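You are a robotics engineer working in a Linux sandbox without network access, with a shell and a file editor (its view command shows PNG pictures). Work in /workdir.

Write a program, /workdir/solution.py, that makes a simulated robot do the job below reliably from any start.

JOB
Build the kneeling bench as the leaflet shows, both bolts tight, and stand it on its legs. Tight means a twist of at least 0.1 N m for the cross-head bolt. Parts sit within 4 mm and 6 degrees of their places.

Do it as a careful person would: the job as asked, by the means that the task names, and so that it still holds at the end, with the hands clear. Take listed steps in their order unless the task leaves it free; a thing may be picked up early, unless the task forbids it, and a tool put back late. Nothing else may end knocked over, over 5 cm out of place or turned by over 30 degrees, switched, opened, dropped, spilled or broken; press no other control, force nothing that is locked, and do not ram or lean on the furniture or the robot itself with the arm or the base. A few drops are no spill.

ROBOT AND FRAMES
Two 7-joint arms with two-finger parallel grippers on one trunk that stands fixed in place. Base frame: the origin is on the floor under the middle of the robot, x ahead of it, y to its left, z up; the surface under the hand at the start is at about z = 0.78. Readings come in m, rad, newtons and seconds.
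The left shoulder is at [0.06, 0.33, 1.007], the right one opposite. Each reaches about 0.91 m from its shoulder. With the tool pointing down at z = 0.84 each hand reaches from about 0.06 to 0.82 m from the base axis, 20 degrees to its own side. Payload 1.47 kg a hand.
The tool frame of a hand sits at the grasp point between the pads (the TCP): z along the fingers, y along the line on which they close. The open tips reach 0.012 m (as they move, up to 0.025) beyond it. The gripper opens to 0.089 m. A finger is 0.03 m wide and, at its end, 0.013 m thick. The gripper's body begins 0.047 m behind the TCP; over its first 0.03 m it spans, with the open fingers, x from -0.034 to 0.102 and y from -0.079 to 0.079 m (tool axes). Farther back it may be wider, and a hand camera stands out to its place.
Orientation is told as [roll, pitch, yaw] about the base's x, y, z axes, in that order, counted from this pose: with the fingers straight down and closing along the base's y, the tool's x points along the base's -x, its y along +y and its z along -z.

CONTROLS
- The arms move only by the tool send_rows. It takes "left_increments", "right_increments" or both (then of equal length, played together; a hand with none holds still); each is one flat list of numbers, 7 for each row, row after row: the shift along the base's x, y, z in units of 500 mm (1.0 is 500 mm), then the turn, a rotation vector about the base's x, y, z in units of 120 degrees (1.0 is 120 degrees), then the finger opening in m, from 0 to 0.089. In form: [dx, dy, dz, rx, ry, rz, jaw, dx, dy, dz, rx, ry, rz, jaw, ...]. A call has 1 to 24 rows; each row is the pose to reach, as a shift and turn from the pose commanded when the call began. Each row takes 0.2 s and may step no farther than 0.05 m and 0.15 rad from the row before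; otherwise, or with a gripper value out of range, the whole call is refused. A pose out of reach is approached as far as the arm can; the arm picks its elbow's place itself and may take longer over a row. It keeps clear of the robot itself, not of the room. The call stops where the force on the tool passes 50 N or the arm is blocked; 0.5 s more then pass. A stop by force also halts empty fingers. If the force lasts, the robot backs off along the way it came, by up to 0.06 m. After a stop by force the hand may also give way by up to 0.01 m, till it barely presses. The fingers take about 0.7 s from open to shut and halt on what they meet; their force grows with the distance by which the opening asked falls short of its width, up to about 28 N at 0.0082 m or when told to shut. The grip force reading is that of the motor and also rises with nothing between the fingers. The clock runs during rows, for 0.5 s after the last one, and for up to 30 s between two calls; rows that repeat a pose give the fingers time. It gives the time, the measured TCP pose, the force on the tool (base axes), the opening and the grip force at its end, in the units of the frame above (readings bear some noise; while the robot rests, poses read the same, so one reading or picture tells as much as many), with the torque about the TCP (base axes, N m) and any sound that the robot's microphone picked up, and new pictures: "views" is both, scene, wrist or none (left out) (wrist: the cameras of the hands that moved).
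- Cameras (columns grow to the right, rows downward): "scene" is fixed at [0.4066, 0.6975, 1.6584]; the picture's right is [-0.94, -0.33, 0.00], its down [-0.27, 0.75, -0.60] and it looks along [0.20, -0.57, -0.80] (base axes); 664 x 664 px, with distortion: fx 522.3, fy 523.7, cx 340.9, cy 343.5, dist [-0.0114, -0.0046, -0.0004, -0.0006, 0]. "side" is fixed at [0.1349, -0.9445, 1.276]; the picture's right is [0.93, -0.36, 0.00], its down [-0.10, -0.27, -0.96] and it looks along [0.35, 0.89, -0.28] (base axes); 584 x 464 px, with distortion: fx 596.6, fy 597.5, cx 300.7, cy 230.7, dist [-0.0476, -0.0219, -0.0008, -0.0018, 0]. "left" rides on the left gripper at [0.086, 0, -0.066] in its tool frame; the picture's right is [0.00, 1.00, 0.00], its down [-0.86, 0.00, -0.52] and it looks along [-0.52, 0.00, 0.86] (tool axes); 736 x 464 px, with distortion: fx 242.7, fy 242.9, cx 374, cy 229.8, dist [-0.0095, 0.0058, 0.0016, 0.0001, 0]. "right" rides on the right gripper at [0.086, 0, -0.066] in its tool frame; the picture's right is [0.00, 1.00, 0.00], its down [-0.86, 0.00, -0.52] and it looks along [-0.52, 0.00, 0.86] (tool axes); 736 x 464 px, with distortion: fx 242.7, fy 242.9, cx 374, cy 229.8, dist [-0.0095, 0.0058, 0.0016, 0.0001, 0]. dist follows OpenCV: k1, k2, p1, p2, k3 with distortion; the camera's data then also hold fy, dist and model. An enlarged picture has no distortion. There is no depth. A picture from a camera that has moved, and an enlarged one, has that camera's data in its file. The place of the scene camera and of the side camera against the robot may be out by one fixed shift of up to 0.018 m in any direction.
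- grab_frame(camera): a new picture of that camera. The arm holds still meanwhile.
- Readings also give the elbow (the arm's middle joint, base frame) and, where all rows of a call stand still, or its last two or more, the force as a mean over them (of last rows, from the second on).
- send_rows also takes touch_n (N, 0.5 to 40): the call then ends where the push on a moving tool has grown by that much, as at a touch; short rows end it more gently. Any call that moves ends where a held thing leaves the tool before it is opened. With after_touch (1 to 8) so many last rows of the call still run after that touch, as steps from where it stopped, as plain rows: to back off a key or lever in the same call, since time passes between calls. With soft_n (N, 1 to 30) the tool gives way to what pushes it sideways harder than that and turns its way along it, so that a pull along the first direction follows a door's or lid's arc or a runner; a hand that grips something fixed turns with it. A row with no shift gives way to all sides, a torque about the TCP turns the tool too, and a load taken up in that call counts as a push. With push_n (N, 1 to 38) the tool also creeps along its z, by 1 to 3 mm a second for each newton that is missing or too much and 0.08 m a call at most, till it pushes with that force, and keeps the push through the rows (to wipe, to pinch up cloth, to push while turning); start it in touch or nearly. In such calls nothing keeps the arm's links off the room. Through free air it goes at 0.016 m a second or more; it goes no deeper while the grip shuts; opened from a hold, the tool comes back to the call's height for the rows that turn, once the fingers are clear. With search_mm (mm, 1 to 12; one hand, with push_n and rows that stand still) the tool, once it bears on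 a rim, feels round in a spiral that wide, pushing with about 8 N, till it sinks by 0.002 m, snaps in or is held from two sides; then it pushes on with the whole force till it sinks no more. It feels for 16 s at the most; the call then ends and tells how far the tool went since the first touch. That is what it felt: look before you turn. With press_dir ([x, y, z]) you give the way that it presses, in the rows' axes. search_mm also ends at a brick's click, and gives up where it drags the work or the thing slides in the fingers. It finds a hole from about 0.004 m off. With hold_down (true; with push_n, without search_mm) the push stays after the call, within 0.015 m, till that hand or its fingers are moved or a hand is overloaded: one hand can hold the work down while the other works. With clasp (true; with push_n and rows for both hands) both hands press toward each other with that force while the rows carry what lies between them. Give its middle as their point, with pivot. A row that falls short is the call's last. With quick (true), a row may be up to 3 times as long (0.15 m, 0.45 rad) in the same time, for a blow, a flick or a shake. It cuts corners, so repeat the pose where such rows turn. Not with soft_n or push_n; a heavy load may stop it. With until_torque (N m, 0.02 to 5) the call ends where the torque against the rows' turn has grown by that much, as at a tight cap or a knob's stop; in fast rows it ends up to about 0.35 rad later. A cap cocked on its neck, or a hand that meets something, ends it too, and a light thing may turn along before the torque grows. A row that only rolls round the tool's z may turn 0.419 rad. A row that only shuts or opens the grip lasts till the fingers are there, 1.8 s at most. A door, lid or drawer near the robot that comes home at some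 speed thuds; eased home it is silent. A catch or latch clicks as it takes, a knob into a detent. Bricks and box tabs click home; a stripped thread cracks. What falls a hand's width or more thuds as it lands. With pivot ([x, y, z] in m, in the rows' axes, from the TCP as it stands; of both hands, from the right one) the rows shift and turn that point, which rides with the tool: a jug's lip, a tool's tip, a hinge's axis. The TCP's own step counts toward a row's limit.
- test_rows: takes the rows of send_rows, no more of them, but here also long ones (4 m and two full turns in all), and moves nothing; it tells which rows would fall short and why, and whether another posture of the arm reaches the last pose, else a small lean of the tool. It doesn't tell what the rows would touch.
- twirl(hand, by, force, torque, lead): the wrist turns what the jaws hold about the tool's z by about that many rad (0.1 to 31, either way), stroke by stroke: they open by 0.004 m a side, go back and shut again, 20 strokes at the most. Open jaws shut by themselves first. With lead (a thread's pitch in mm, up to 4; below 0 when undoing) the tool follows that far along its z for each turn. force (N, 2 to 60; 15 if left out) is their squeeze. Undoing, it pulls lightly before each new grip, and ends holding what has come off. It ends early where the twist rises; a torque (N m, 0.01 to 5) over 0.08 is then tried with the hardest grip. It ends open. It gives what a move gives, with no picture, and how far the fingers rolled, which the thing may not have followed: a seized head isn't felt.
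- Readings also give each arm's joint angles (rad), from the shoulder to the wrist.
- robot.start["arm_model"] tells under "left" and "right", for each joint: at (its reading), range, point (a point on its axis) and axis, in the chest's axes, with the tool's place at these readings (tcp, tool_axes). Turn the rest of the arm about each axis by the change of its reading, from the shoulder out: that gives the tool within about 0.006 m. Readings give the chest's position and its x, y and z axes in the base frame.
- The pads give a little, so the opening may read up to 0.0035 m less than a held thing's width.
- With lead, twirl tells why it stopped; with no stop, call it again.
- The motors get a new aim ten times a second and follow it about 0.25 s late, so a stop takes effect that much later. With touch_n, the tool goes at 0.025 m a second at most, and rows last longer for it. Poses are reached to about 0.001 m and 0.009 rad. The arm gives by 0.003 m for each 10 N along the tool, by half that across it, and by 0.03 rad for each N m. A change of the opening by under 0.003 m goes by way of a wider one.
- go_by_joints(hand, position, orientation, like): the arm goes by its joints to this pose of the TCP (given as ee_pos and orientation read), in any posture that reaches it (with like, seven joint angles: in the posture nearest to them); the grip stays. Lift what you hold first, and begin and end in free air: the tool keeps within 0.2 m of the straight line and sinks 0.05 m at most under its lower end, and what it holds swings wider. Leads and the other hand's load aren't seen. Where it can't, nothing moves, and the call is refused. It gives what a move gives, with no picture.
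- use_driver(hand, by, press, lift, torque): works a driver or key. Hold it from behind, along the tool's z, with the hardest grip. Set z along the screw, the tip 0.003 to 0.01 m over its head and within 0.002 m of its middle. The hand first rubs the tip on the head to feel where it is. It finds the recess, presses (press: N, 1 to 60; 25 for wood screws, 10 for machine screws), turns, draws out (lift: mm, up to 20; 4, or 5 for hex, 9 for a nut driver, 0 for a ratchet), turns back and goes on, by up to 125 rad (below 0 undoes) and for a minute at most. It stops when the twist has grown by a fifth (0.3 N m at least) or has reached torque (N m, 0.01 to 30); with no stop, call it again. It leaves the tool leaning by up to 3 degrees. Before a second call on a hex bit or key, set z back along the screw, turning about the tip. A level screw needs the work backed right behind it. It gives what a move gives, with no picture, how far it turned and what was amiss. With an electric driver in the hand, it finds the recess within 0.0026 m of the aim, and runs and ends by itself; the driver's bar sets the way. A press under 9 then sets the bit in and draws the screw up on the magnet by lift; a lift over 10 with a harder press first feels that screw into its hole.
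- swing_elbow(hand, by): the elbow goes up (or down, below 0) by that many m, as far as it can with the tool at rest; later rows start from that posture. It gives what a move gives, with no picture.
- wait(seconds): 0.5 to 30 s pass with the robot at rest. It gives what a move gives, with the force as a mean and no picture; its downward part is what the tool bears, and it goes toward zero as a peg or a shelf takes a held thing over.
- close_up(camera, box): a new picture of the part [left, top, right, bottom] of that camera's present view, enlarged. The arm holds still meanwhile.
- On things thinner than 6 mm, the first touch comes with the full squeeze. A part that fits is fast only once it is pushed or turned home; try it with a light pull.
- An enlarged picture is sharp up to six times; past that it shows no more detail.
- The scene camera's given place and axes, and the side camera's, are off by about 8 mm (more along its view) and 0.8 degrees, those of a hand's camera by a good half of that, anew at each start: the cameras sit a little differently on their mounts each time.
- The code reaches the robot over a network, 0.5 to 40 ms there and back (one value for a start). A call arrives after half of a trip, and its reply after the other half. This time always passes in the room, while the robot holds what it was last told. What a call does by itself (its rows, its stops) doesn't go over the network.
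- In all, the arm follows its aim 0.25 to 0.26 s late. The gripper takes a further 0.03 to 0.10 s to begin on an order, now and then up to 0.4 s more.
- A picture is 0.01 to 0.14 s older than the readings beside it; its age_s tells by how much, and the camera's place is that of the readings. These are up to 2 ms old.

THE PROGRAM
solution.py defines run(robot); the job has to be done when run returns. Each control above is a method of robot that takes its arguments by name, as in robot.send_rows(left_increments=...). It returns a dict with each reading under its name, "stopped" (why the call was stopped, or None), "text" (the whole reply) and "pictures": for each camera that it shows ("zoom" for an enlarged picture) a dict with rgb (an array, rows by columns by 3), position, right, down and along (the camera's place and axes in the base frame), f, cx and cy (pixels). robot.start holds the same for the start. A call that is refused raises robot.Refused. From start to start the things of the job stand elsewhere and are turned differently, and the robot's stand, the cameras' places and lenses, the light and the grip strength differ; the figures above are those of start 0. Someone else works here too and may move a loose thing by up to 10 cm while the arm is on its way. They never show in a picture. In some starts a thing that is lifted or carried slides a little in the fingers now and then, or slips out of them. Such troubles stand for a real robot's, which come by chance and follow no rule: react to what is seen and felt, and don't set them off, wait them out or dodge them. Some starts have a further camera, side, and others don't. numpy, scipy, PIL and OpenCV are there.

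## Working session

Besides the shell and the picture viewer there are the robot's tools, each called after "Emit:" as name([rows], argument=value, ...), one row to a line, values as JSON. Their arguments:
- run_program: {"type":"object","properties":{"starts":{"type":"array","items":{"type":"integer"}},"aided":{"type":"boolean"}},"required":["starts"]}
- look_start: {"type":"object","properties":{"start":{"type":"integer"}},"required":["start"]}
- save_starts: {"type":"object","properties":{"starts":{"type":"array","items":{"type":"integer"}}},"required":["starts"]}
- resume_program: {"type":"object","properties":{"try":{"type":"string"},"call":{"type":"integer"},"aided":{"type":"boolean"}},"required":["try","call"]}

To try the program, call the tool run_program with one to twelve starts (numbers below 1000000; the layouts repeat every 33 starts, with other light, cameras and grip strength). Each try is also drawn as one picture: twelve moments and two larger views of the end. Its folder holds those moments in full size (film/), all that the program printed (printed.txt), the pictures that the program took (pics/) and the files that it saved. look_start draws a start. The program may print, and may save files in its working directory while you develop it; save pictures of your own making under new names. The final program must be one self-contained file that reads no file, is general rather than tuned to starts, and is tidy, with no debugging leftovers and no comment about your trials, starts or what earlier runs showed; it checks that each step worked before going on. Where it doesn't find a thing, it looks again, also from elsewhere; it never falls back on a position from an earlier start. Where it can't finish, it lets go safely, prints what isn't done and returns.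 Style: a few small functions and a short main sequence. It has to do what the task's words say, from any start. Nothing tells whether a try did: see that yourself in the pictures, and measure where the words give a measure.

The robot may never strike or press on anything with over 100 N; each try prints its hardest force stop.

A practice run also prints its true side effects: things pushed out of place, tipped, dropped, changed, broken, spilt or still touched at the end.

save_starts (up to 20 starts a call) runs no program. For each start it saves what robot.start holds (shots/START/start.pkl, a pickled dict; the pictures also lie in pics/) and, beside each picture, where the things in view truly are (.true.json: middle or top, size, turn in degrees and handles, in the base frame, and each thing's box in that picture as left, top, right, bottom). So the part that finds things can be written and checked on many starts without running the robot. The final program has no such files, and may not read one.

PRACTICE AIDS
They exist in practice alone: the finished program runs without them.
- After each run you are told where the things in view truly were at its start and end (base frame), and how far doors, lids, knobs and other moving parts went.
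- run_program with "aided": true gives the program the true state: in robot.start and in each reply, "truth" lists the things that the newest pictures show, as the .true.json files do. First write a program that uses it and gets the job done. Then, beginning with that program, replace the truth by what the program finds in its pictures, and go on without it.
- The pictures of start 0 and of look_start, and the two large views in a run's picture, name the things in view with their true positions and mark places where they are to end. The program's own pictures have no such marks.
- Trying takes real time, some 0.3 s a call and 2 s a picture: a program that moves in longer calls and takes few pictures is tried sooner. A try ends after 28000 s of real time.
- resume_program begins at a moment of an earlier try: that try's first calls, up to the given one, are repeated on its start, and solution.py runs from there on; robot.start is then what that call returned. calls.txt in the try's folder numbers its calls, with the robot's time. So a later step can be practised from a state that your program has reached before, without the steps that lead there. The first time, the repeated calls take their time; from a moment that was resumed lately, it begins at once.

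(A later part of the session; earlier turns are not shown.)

```bash
cd /workdir; grep -n -E "STROKE|SCREW|PRINT|feel_tip|bit |held driver|sight driver" runs/047_start108/log.txt | cut -c1-230 | head -120
```

```text
45: 96 119.9 PRINT Trouble with fitting the locking bar: the left arm stopped: stopped in row 8 (left hand): the held thing left the tool; the commanded pose is now the measured one
143:316 416.9 #44 sight driver moved 0.4 err [0.3 0.4 0. ] yaw 38.8/35.0 tilt 0.0/1 q [0.6] max 0.6 
146:325 427.9 #45 held driver moved 0.6 err [ 0.5 -0.   0.4] yaw 38.7/35.0 tilt 1.5/1 q [0.62, 0.63] max 0.69 
148:330 434.9 #47 held driver moved 0.9 err [-0.  -0.5 -0.2] yaw 44.7/47.0 tilt 0.3/2 q [0.54, 0.68] max 0.7 
150:334 441.2 feel_tip left bolt [0.4288 0.0214 1.0251] lean 0.03 roll 1.5 q7 1.5 jaw 0.0275
151:340 445.1 #48 bit driver moved 10.2 err [1.6 1.9 0.1] yaw 44.8/47.0 tilt 1.5/2 q [0.68] max 0.68 
152:340 445.1 SCREW from err [ 1.  -0.2  0. ] yaw 88.2/-27.0 tilt 0.0/0 err [1.6 1.9 0.1] yaw 44.8/47.0 tilt 1.5/2
153:342 448.6 STROKE 0.8 False miss [ 1.7 -0.4] over bar 7.3 aim [0.4301 0.024  0.8375] tip [  1.7  -0.3 162.3] F [-2.4  0.1 13.3] M [0.13 0.55 0.  ]
154:343 451.7 STROKE 2.34 False miss [-3.3 -2.6] over bar 6.0 aim [0.4309 0.0238 0.8375] tip [  0.9  -0.5 162.3] F [-2.7  1.1 11.2] M [0.07 0.47 0.03]
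155:347 459.1 STROKE 0.8 False miss [-0.7 -0.2] over bar 8.7 aim [0.4292 0.0224 0.8368] tip [ -1.2  -0.7 162.3] F [-2.3  1.5 10. ] M [ 0.32  0.39 -0.01]
156:348 462.2 STROKE 2.34 False miss [-0.   2.1] over bar 8.2 aim [0.4289 0.0223 0.8368] tip [ -0.9  -0.8 162.3] F [-1.8  2.9 12. ] M [0.47 0.23 0.08]
157:353 470.2 STROKE 0.8 False miss [ 0.2 -1.1] over bar 8.2 aim [0.4291 0.0237 0.8368] tip [ -0.6  -1.5 162.3] F [-2.5  1.5 10.8] M [0.2  0.33 0.02]
158:354 473.3 STROKE 2.34 False miss [-0.5  0.1] over bar 7.8 aim [0.4292 0.0232 0.8368] tip [ -0.7  -2.  162.3] F [-1.2  0.7 10.6] M [ 0.24  0.09 -0.04]
159:358 480.6 STROKE 0.8 False miss [-0.  -0.2] over bar 7.6 aim [0.429  0.0235 0.8368] tip [ -1.1  -2.1 162.3] F [-2.   1.5 12. ] M [ 0.19  0.4  -0.01]
160:359 483.7 STROKE 2.34 False miss [0.7 0.6] over bar 7.1 aim [0.429  0.0234 0.8368] tip [ -1.   -2.2 162.3] F [-1.2  1.3 11.7] M [0.27 0.14 0.03]
161:362 490.2 STROKE 0.8 False miss [2.5 0.9] over bar 4.2 aim [0.4291 0.0239 0.8368] tip [ -0.5  -1.9 162.3] F [-0.8  2.1 10.9] M [ 0.31  0.1  -0.01]
162:363 493.4 STROKE 2.34 False miss [-0.5 -2.3] over bar 3.7 aim [0.4303 0.0244 0.8368] tip [ -1.8  -1.4 162.2] F [-1.1  1.2 11.1] M [0.23 0.2  0.  ]
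163:366 499.9 STROKE 0.8 False miss [-1.   0.3] over bar 3.5 aim [0.4303 0.0233 0.8345] tip [ -2.9  -0.8 162.2] F [-2.3  2.2 10.6] M [0.33 0.5  0.01]
164:367 503.0 STROKE 2.34 False miss [-0.5 -0.9] over bar 3.0 aim [0.4298 0.0235 0.8345] tip [ -2.4  -0.7 162.2] F [-1.5  0.4 12. ] M [0.24 0.26 0.  ]
165:371 510.3 STROKE 0.8 False miss [0.1 0.9] over bar 2.8 aim [0.4295 0.0228 0.8338] tip [ -2.7  -0.6 162.2] F [-2.9  1.9 11.3] M [ 0.33  0.37 -0.03]
166:372 513.4 STROKE 2.34 False miss [ 0.1 -0.1] over bar 2.5 aim [0.4295 0.0233 0.8338] tip [ -2.8  -0.1 162.2] F [-0.9  2.  11. ] M [0.21 0.15 0.02]
167:376 521.4 STROKE 0.8 False miss [-0.8 -0.1] over bar 4.9 aim [0.4301 0.0233 0.8333] tip [ -3.1  -0.4 162.2] F [-2.5  2.  12. ] M [0.42 0.43 0.03]
168:377 524.5 STROKE 2.34 False miss [ 0.  -0.5] over bar 4.8 aim [0.4297 0.0232 0.8333] tip [ -2.8  -0.5 162.2] F [-0.3  0.5 10.6] M [0.13 0.28 0.01]
169:382 533.2 STROKE 0.8 False miss [-0.3  0.7] over bar 6.8 aim [0.4296 0.0225 0.8333] tip [ -2.5  -0.5 162.2] F [-1.5  1.5  9.6] M [ 0.37  0.36 -0.02]
170:383 536.4 STROKE 2.34 False miss [0. 0.] over bar 6.2 aim [0.4295 0.0228 0.8333] tip [ -2.4  -0.2 162.2] F [-2.3  1.7 10.7] M [ 0.35  0.37 -0.01]
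172:385 537.1 SCREW False err [-0.5 -0.2 -0.2] yaw 88.2/-135.0 tilt 0.0/0 err [0.6 0.3 3.5] yaw -135.0/-135.0 tilt 0.3/1
174:392 546.6 #50 held driver moved 5.2 err [-0.4 -0.9 -1.5] yaw 44.5/44.0 tilt 0.4/1 q [0.4, 0.67] max 0.68 
176:396 552.5 feel_tip left bolt [0.4304 0.0245 1.0239] lean 0.00 roll 1.5 q7 1.5 jaw 0.027
177:402 556.4 #51 bit driver moved 11.9 err [ 0.2 -0.8  0.2] yaw 44.5/44.0 tilt 0.2/1 q [0.69] max 0.69 
178:402 556.4 SCREW from err [-0.1  1.2 -0.2] yaw 88.2/-135.0 tilt 0.0/0 err [ 0.2 -0.8  0.2] yaw 44.5/44.0 tilt 0.2/1
179:406 561.2 STROKE 0.8 False miss [ 0.6 -1.6] over bar 2.2 aim [0.4296 0.0247 0.8333] tip [ -2.3   0.6 165.9] F [-1.5 -1.3 12.3] M [-0.16  0.33  0.  ]
180:407 564.4 STROKE 2.34 False miss [-0.1 -1.4] over bar 1.9 aim [0.4299 0.0239 0.8333] tip [ -2.6  -0.2 165.9] F [-2.5 -1.  11.4] M [-0.13  0.33 -0.01]
181:412 572.5 STROKE 0.8 False miss [-1.2 -0.2] over bar 5.8 aim [0.4299 0.023  0.8327] tip [ -3.1   0.1 165.9] F [-2.   2.9 10. ] M [ 0.26  0.49 -0.05]
182:413 575.6 STROKE 2.34 False miss [0.5 0.5] over bar 5.4 aim [0.4293 0.0229 0.8327] tip [ -2.5  -0.1 165.9] F [-1.4  1.  10.1] M [0.15 0.32 0.02]
183:418 583.7 STROKE 0.8 False miss [ 1.3 -0.1] over bar 5.2 aim [0.4291 0.0229 0.8327] tip [ -1.6   0.1 165.9] F [-1.6  1.1  9.3] M [ 0.27  0.14 -0.04]
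184:419 586.8 STROKE 2.34 False miss [-0.6  0.4] over bar 4.7 aim [0.4297 0.0228 0.8327] tip [ -2.3   0.1 165.9] F [-2.2  1.1 11.2] M [0.19 0.18 0.04]
185:423 595.0 STROKE 0.8 False miss [ 1.  -0.3] over bar 4.5 aim [0.4292 0.0231 0.8327] tip [ -2.2  -0.  165.9] F [-2.4  1.6 10.7] M [0.32 0.41 0.07]
187:424 596.5 STROKE 2.34 True miss [-0.1  0.3] over bar 4.7 aim [0.4297 0.023  0.8327] tip [ -2.7  -0.2 165.9] F [ 0.2  0.3 -0.9] M [0.04 0.   0.  ]
188:425 597.8 STROKE 0.07 False miss [0.3 0.1] over bar 4.7 aim [0.4296 0.0231 0.8327] tip [ -2.6  -0.1 165.9] F [-0.8  0.1 11.5] M [0.18 0.24 0.04]
189:426 599.1 STROKE 0.07 False miss [-0.2 -0.4] over bar 4.4 aim [0.4298 0.0232 0.8327] tip [ -2.7   0.  165.9] F [-2.1  0.3 11.5] M [0.13 0.33 0.2 ]
190:427 600.4 STROKE 0.07 False miss [0.2 0. ] over bar 4.4 aim [0.4297 0.0229 0.8327] tip [ -2.7  -0.2 165.9] F [-1.6  0.8 10.9] M [0.15 0.26 0.28]
191:428 601.8 STROKE -0.04 False miss [ 0.  -0.1] over bar 4.4 aim [0.4298 0.023  0.8327] tip [ -2.8  -0.1 165.9] F [-1.9  1.2 11.2] M [ 0.22  0.31 -0.04]
194:429 601.8 SCREW False err [-0.2 -0.   1.2] yaw 88.2/-27.0 tilt 0.0/0 err [-0.8 -0.   3.4] yaw -31.3/-31.0 tilt 0.6/1
196:435 607.7 #53 held driver moved 4.8 err [ 0.1  0.1 -0.4] yaw 44.7/45.0 tilt 0.8/1 q [0.4, 0.65] max 0.68 
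198:439 613.6 feel_tip left bolt [0.4337 0.0246 1.0259] lean 0.01 roll 1.5 q7 1.5 jaw 0.0271
199:445 617.4 #54 bit driver moved 10.5 err [-0.4  0.2 -0.1] yaw 44.6/45.0 tilt 0.6/1 q [0.71] max 0.71 
200:445 617.4 SCREW from err [-1.1 -0.7  1.2] yaw 88.2/-27.0 tilt 0.0/0 err [-0.4  0.2 -0.1] yaw 44.6/45.0 tilt 0.6/1
201:449 622.3 STROKE 0.8 False miss [ 1.5 -0.1] over bar 3.5 aim [0.4285 0.0223 0.8327] tip [ -2.5   0.1 169.7] F [-2.4  1.3 13.6] M [0.4  0.34 0.  ]
203:450 623.9 STROKE 2.34 True miss [0.6 0.3] over bar 2.6 aim [0.4292 0.0223 0.8327] tip [ -3.3   0.1 169.7] F [-0.1 -0.9  0.7] M [-0.03 -0.08 -0.01]
204:451 625.3 STROKE 0.07 False miss [ 0.  -0.4] over bar 2.5 aim [0.4295 0.0224 0.8327] tip [ -3.4   0.5 169.7] F [-1.6  1.1 11.6] M [0.3  0.35 0.03]
205:452 626.6 STROKE 0.07 False miss [0.6 0.2] over bar 2.3 aim [0.4295 0.0223 0.8327] tip [ -3.6   0.3 169.7] F [-1.4  1.1 10.7] M [0.27 0.35 0.06]
206:453 627.9 STROKE 0.07 False miss [ 0.1 -0.4] over bar 2.5 aim [0.4298 0.0223 0.8327] tip [ -3.7   0.6 169.7] F [-1.1  0.7  8.9] M [0.16 0.24 0.3 ]
207:454 629.2 STROKE -0.04 False miss [ 0.3 -0.4] over bar 2.5 aim [0.4299 0.0222 0.8327] tip [ -3.9   0.5 169.7] F [-0.9  1.4 10.8] M [ 0.17  0.24 -0.01]
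210:455 629.2 SCREW True err [-0.1 -0.8  1.2] yaw 88.2/-41.0 tilt 0.0/0 err [-1.  -0.6  1.5] yaw -46.1/-46.0 tilt 0.3/1
212:458 630.9 #55 held driver moved 2.8 err [-0.5  0.2 -1.1] yaw -46.0/-46.0 tilt 1.5/1 q [0.46, 0.67] max 0.69 
214:463 636.8 #57 held driver moved 0.0 err [ 0.8 -0.4 -1.4] yaw 60.0/60.0 tilt 0.3/0 q [0.69, 0.69] max 0.71 
216:467 642.6 feel_tip left bolt [0.4344 0.1942 1.0371] lean 0.04 roll 1.4 q7 1.3 jaw 0.0271
217:473 646.2 #58 bit driver moved 11.4 err [ 0.5 -0.5  0.5] yaw 59.9/60.0 tilt 0.5/0 q [0.72] max 0.72 
218:473 646.2 SCREW from err [0.2 0.7 0. ] yaw 87.9/80.0 tilt 0.0/0 err [ 0.5 -0.5  0.5] yaw 59.9/60.0 tilt 0.5/0
219:476 650.3 STROKE 0.8 False miss [ 1.2 -0. ] over bar 7.9 aim [0.4354 0.1931 0.8375] tip [ -4.1  -0.4 173.1] F [-2.2  2.5 11.9] M [ 0.48  0.39 -0.01]
220:477 653.4 STROKE 2.34 False miss [-1.4 -1.6] over bar 6.4 aim [0.436  0.1931 0.8375] tip [ -4.7  -0.5 173. ] F [-1.8  1.2 12.1] M [0.06 0.31 0.01]
221:482 661.4 STROKE 0.8 False miss [0.7 0.3] over bar 9.4 aim [0.4358 0.193  0.8372] tip [ -6.6  -0.8 173. ] F [-2.2  0.9 10.7] M [ 0.05  0.55 -0.02]
222:483 664.5 STROKE 2.34 False miss [-1.2 -3.1] over bar 8.8 aim [0.4361 0.1931 0.8372] tip [ -6.9  -0.7 173. ] F [-2.4 -0.3  9.2] M [-0.04  0.46 -0.02]
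223:487 671.9 STROKE 0.8 False miss [-0.9 -1. ] over bar 11.5 aim [0.4358 0.1915 0.8372] tip [ -8.7  -0.7 172.9] F [-1.9 -0.4 13.2] M [ 0.06  0.47 -0.02]
224:488 675.0 STROKE 2.34 False miss [-1.6  1.8] over bar 10.8 aim [0.4354 0.1911 0.8372] tip [ -8.2  -1.  172.9] F [-2.1  1.2 11.8] M [ 0.11  0.46 -0.01]
225:493 683.2 STROKE 0.8 False miss [-0.4 -0.2] over bar 10.8 aim [0.4347 0.1918 0.8372] tip [ -7.7  -2.3 172.9] F [-1.8  0.3 11.3] M [0.14 0.36 0.02]
226:494 686.4 STROKE 2.34 False miss [-0.1  1.8] over bar 10.2 aim [0.4345 0.1917 0.8372] tip [ -7.5  -2.4 172.9] F [-0.9  0.5 11. ] M [ 0.25  0.13 -0.02]
227:498 693.6 STROKE 0.8 False miss [0.2 0.7] over bar 12.9 aim [0.434  0.1926 0.8372] tip [ -6.6  -2.4 173. ] F [-0.8 -0.1 11.5] M [ 0.05  0.27 -0.01]
228:499 696.7 STROKE 2.34 False miss [1.9 0.3] over bar 12.2 aim [0.4341 0.193  0.8372] tip [ -6.8  -2.1 172.9] F [-1.   0.9 11.2] M [ 0.19  0.1  -0.03]
230:501 697.4 SCREW False err [0.  0.1 1.7] yaw 87.9/-30.0 tilt 0.0/0 err [ 0.8 -1.7  5.2] yaw -119.9/-120.0 tilt 0.3/3
232:508 706.9 #60 held driver moved 7.5 err [-1.1 -0.3 -2. ] yaw 60.1/60.0 tilt 1.7/2 q [0.47, 0.58] max 0.7 
234:512 712.9 feel_tip left bolt [0.4386 0.1977 1.04  ] lean 0.03 roll 1.4 q7 1.3 jaw 0.0271
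235:518 716.6 #61 bit driver moved 11.5 err [-0.6 -1.1  2.6] yaw 60.1/60.0 tilt 2.0/2 q [0.63] max 0.63 
236:518 716.6 SCREW from err [1.4 0.7 1.7] yaw 87.9/-30.0 tilt 0.0/0 err [-0.6 -1.1  2.6] yaw 60.1/60.0 tilt 2.0/2
237:522 721.5 STROKE 0.8 False miss [ 0.2 -1.5] over bar 6.6 aim [0.4364 0.1935 0.8372] tip [-10.1   0.4 177.5] F [-1.6  0.7 10.8] M [ 0.06  0.37 -0.04]
238:523 724.6 STROKE 2.34 False miss [-1.7 -1.6] over bar 6.0 aim [0.4365 0.1928 0.8372] tip [-10.1  -0.3 177.5] F [-2.1 -0.6 11.7] M [-0.12  0.43 -0.01]
239:527 731.9 STROKE 0.8 False miss [0.4 0.6] over bar 5.8 aim [0.4355 0.1922 0.8368] tip [-11.3  -0.4 177.4] F [-2.5 -0.3 10.5] M [0.06 0.37 0.  ]
240:528 735.0 STROKE 2.34 False miss [-0.9 -1.2] over bar 5.3 aim [0.4357 0.1925 0.8368] tip [-11.6  -0.2 177.4] F [-2.3  0.6 10.9] M [ 0.17  0.31 -0.04]
241:532 742.2 STROKE 0.8 False miss [0.8 0.7] over bar 5.3 aim [0.4355 0.192  0.8361] tip [-12.6  -0.4 177.3] F [-1.9  1.  12.2] M [0.21 0.33 0.02]
242:533 745.4 STROKE 2.34 False miss [-1.4 -0.5] over bar 4.7 aim [0.4359 0.1924 0.8361] tip [-13.1  -0.1 177.3] F [-1.4  0.1  9.9] M [0.03 0.29 0.01]
243:537 752.8 STROKE 0.8 False miss [-0.2  0.3] over bar 7.9 aim [0.4349 0.192  0.8355] tip [-13.3  -0.4 177.3] F [-0.8  1.2 10.9] M [0.11 0.29 0.01]
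244:538 755.9 STROKE 2.34 False miss [-0.2 -0.2] over bar 7.1 aim [0.4348 0.1921 0.8355] tip [-13.3  -0.3 177.3] F [-2.8  0.4 12.1] M [ 0.07  0.38 -0.02]
245:541 762.4 STROKE 0.8 False miss [ 0.6 -1.5] over bar 6.9 aim [0.4349 0.1921 0.8355] tip [-13.5  -0.5 177.3] F [-1.9  0.4 11.4] M [0.17 0.45 0.01]
246:542 765.5 STROKE 2.34 False miss [-2.4  0. ] over bar 6.2 aim [0.4352 0.1913 0.8355] tip [-13.6  -1.3 177.3] F [-1.5  1.1 10.8] M [0.2  0.22 0.02]
248:544 766.2 SCREW False err [-2.  -1.7  2. ] yaw 87.9/164.0 tilt 0.0/0 err [ 2.7 -1.2  1.5] yaw -119.9/-120.0 tilt 0.3/4
250:552 776.2 #63 held driver moved 6.8 err [-3.6 -0.5 -4.6] yaw 60.2/60.0 tilt 1.6/4 q [0.45, 0.6] max 0.6 
252:556 782.4 feel_tip left bolt [0.4415 0.1951 1.0394] lean 0.06 roll 1.4 q7 1.4 jaw 0.0271
253:562 786.3 #64 bit driver moved 12.9 err [-2.3 -1.7  0.2] yaw 60.0/60.0 tilt 2.1/4 q [0.65] max 0.65 
254:562 786.3 SCREW from err [ 0.  -1.2  2. ] yaw 87.9/164.0 tilt 0.0/0 err [-2.3 -1.7  0.2] yaw 60.0/60.0 tilt 2.1/4
255:566 792.7 STROKE 0.8 False miss [1.4 0.2] over bar 2.8 aim [0.4362 0.1915 0.8355] tip [-19.3   0.  178. ] F [-2.   1.1 10.8] M [0.2  0.36 0.02]
256:567 797.9 STROKE 2.34 False miss [-2.7 -2.2] over bar 1.2 aim [0.4368 0.1916 0.8355] tip [-20.  -0. 178.] F [-2.7 -1.4 11.9] M [-0.17  0.38 -0.04]
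257:572 809.2 STROKE 0.8 False miss [ 0.7 -0.6] over bar 4.3 aim [0.4354 0.1905 0.832 ] tip [-21.7  -0.5 177.8] F [-2.5  0.3 11.8] M [-0.01  0.41 -0.02]
258:573 814.3 STROKE 2.34 False miss [-2.8 -0. ] over bar 3.6 aim [0.4358 0.1903 0.832 ] tip [-21.9  -0.9 177.8] F [-3.4  1.1 11.3] M [0.27 0.58 0.03]
259:577 825.9 STROKE 0.8 False miss [ 2.7 -2.7] over bar 0.9 aim [0.4343 0.1903 0.832 ] tip [-22.6  -2.  177.8] F [-0.5 -0.6 11. ] M [-0.2   0.13  0.01]
260:578 831.0 STROKE 2.34 False miss [ 1.6 -4. ] over bar 1.2 aim [0.4357 0.1889 0.832 ] tip [-23.6  -3.6 177.7] F [-0.7 -2.7 10.8] M [-0.47 -0.01 -0.05]
261:584 843.3 STROKE 0.8 False miss [-1.1  4.1] over bar 5.7 aim [0.4371 0.1867 0.832 ] tip [-25.   -2.5 177.5] F [ 0.3  0.8 12.5] M [ 0.29 -0.06  0.03]
262:585 848.5 STROKE 2.34 False miss [ 5.5 -1. ] over bar 5.4 aim [0.4365 0.1888 0.832 ] tip [-25.   -0.4 177.4] F [ 0.2 -0.6 11.3] M [ 0.   -0.24  0.04]
264:586 848.5 SCREW False err [ 0.5 -4.2 -0.5] yaw 87.9/-78.0 tilt 0.0/0 err [6.8 7.  5.4] yaw -119.6/-119.0 tilt 1.3/3
266:593 858.0 #66 held driver moved 27.7 err [-3.5 -0.9 -8.8] yaw 59.8/60.0 tilt 6.7/1 q [0.41, 0.34] max 0.48 
268:597 864.7 feel_tip left bolt [0.4368 0.1757 1.0558] lean 0.10 roll 1.5 q7 1.4 jaw 0.0277
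269:603 868.4 #67 bit driver moved 12.6 err [-0.6  4.4 -0.5] yaw 59.9/61.0 tilt 6.6/5 q [0.3] max 0.3 
270:603 868.4 SCREW from err [ 1.2  2.  -0.5] yaw 87.9/-78.0 tilt 0.0/0 err [-0.6  4.4 -0.5] yaw 59.9/61.0 tilt 6.6/5
271:607 875.0 STROKE 0.8 False miss [ 6.2 -2.5] over bar -2.9 aim [0.4372 0.1952 0.832 ] tip [ -8.4  -0.4 201.4] F [ 1.7 -1.5 10.9] M [-0.29 -0.14  0.07]
273:608 875.0 SCREW False err [ 1.2  2.2 -0.5] yaw 87.9/-78.0 tilt 0.0/0 err [ 0.7  7.6 -0.9] yaw 14.5/15.0 tilt 1.1/10
275:614 880.1 #69 held driver moved 18.2 err [-13.   -6.4 -12.8] yaw 60.1/61.0 tilt 8.4/10 q [0.24, 0.27] max 0.37 
277:614 880.1 PRINT Trouble with tightening the bolts: the driver has turned in the fingers
290:631 903.3 PRINT Trouble with tightening the bolts: no hand can get at the driver
300:637 906.0 PRINT Trouble with tightening the bolts: no hand can get at the driver
```

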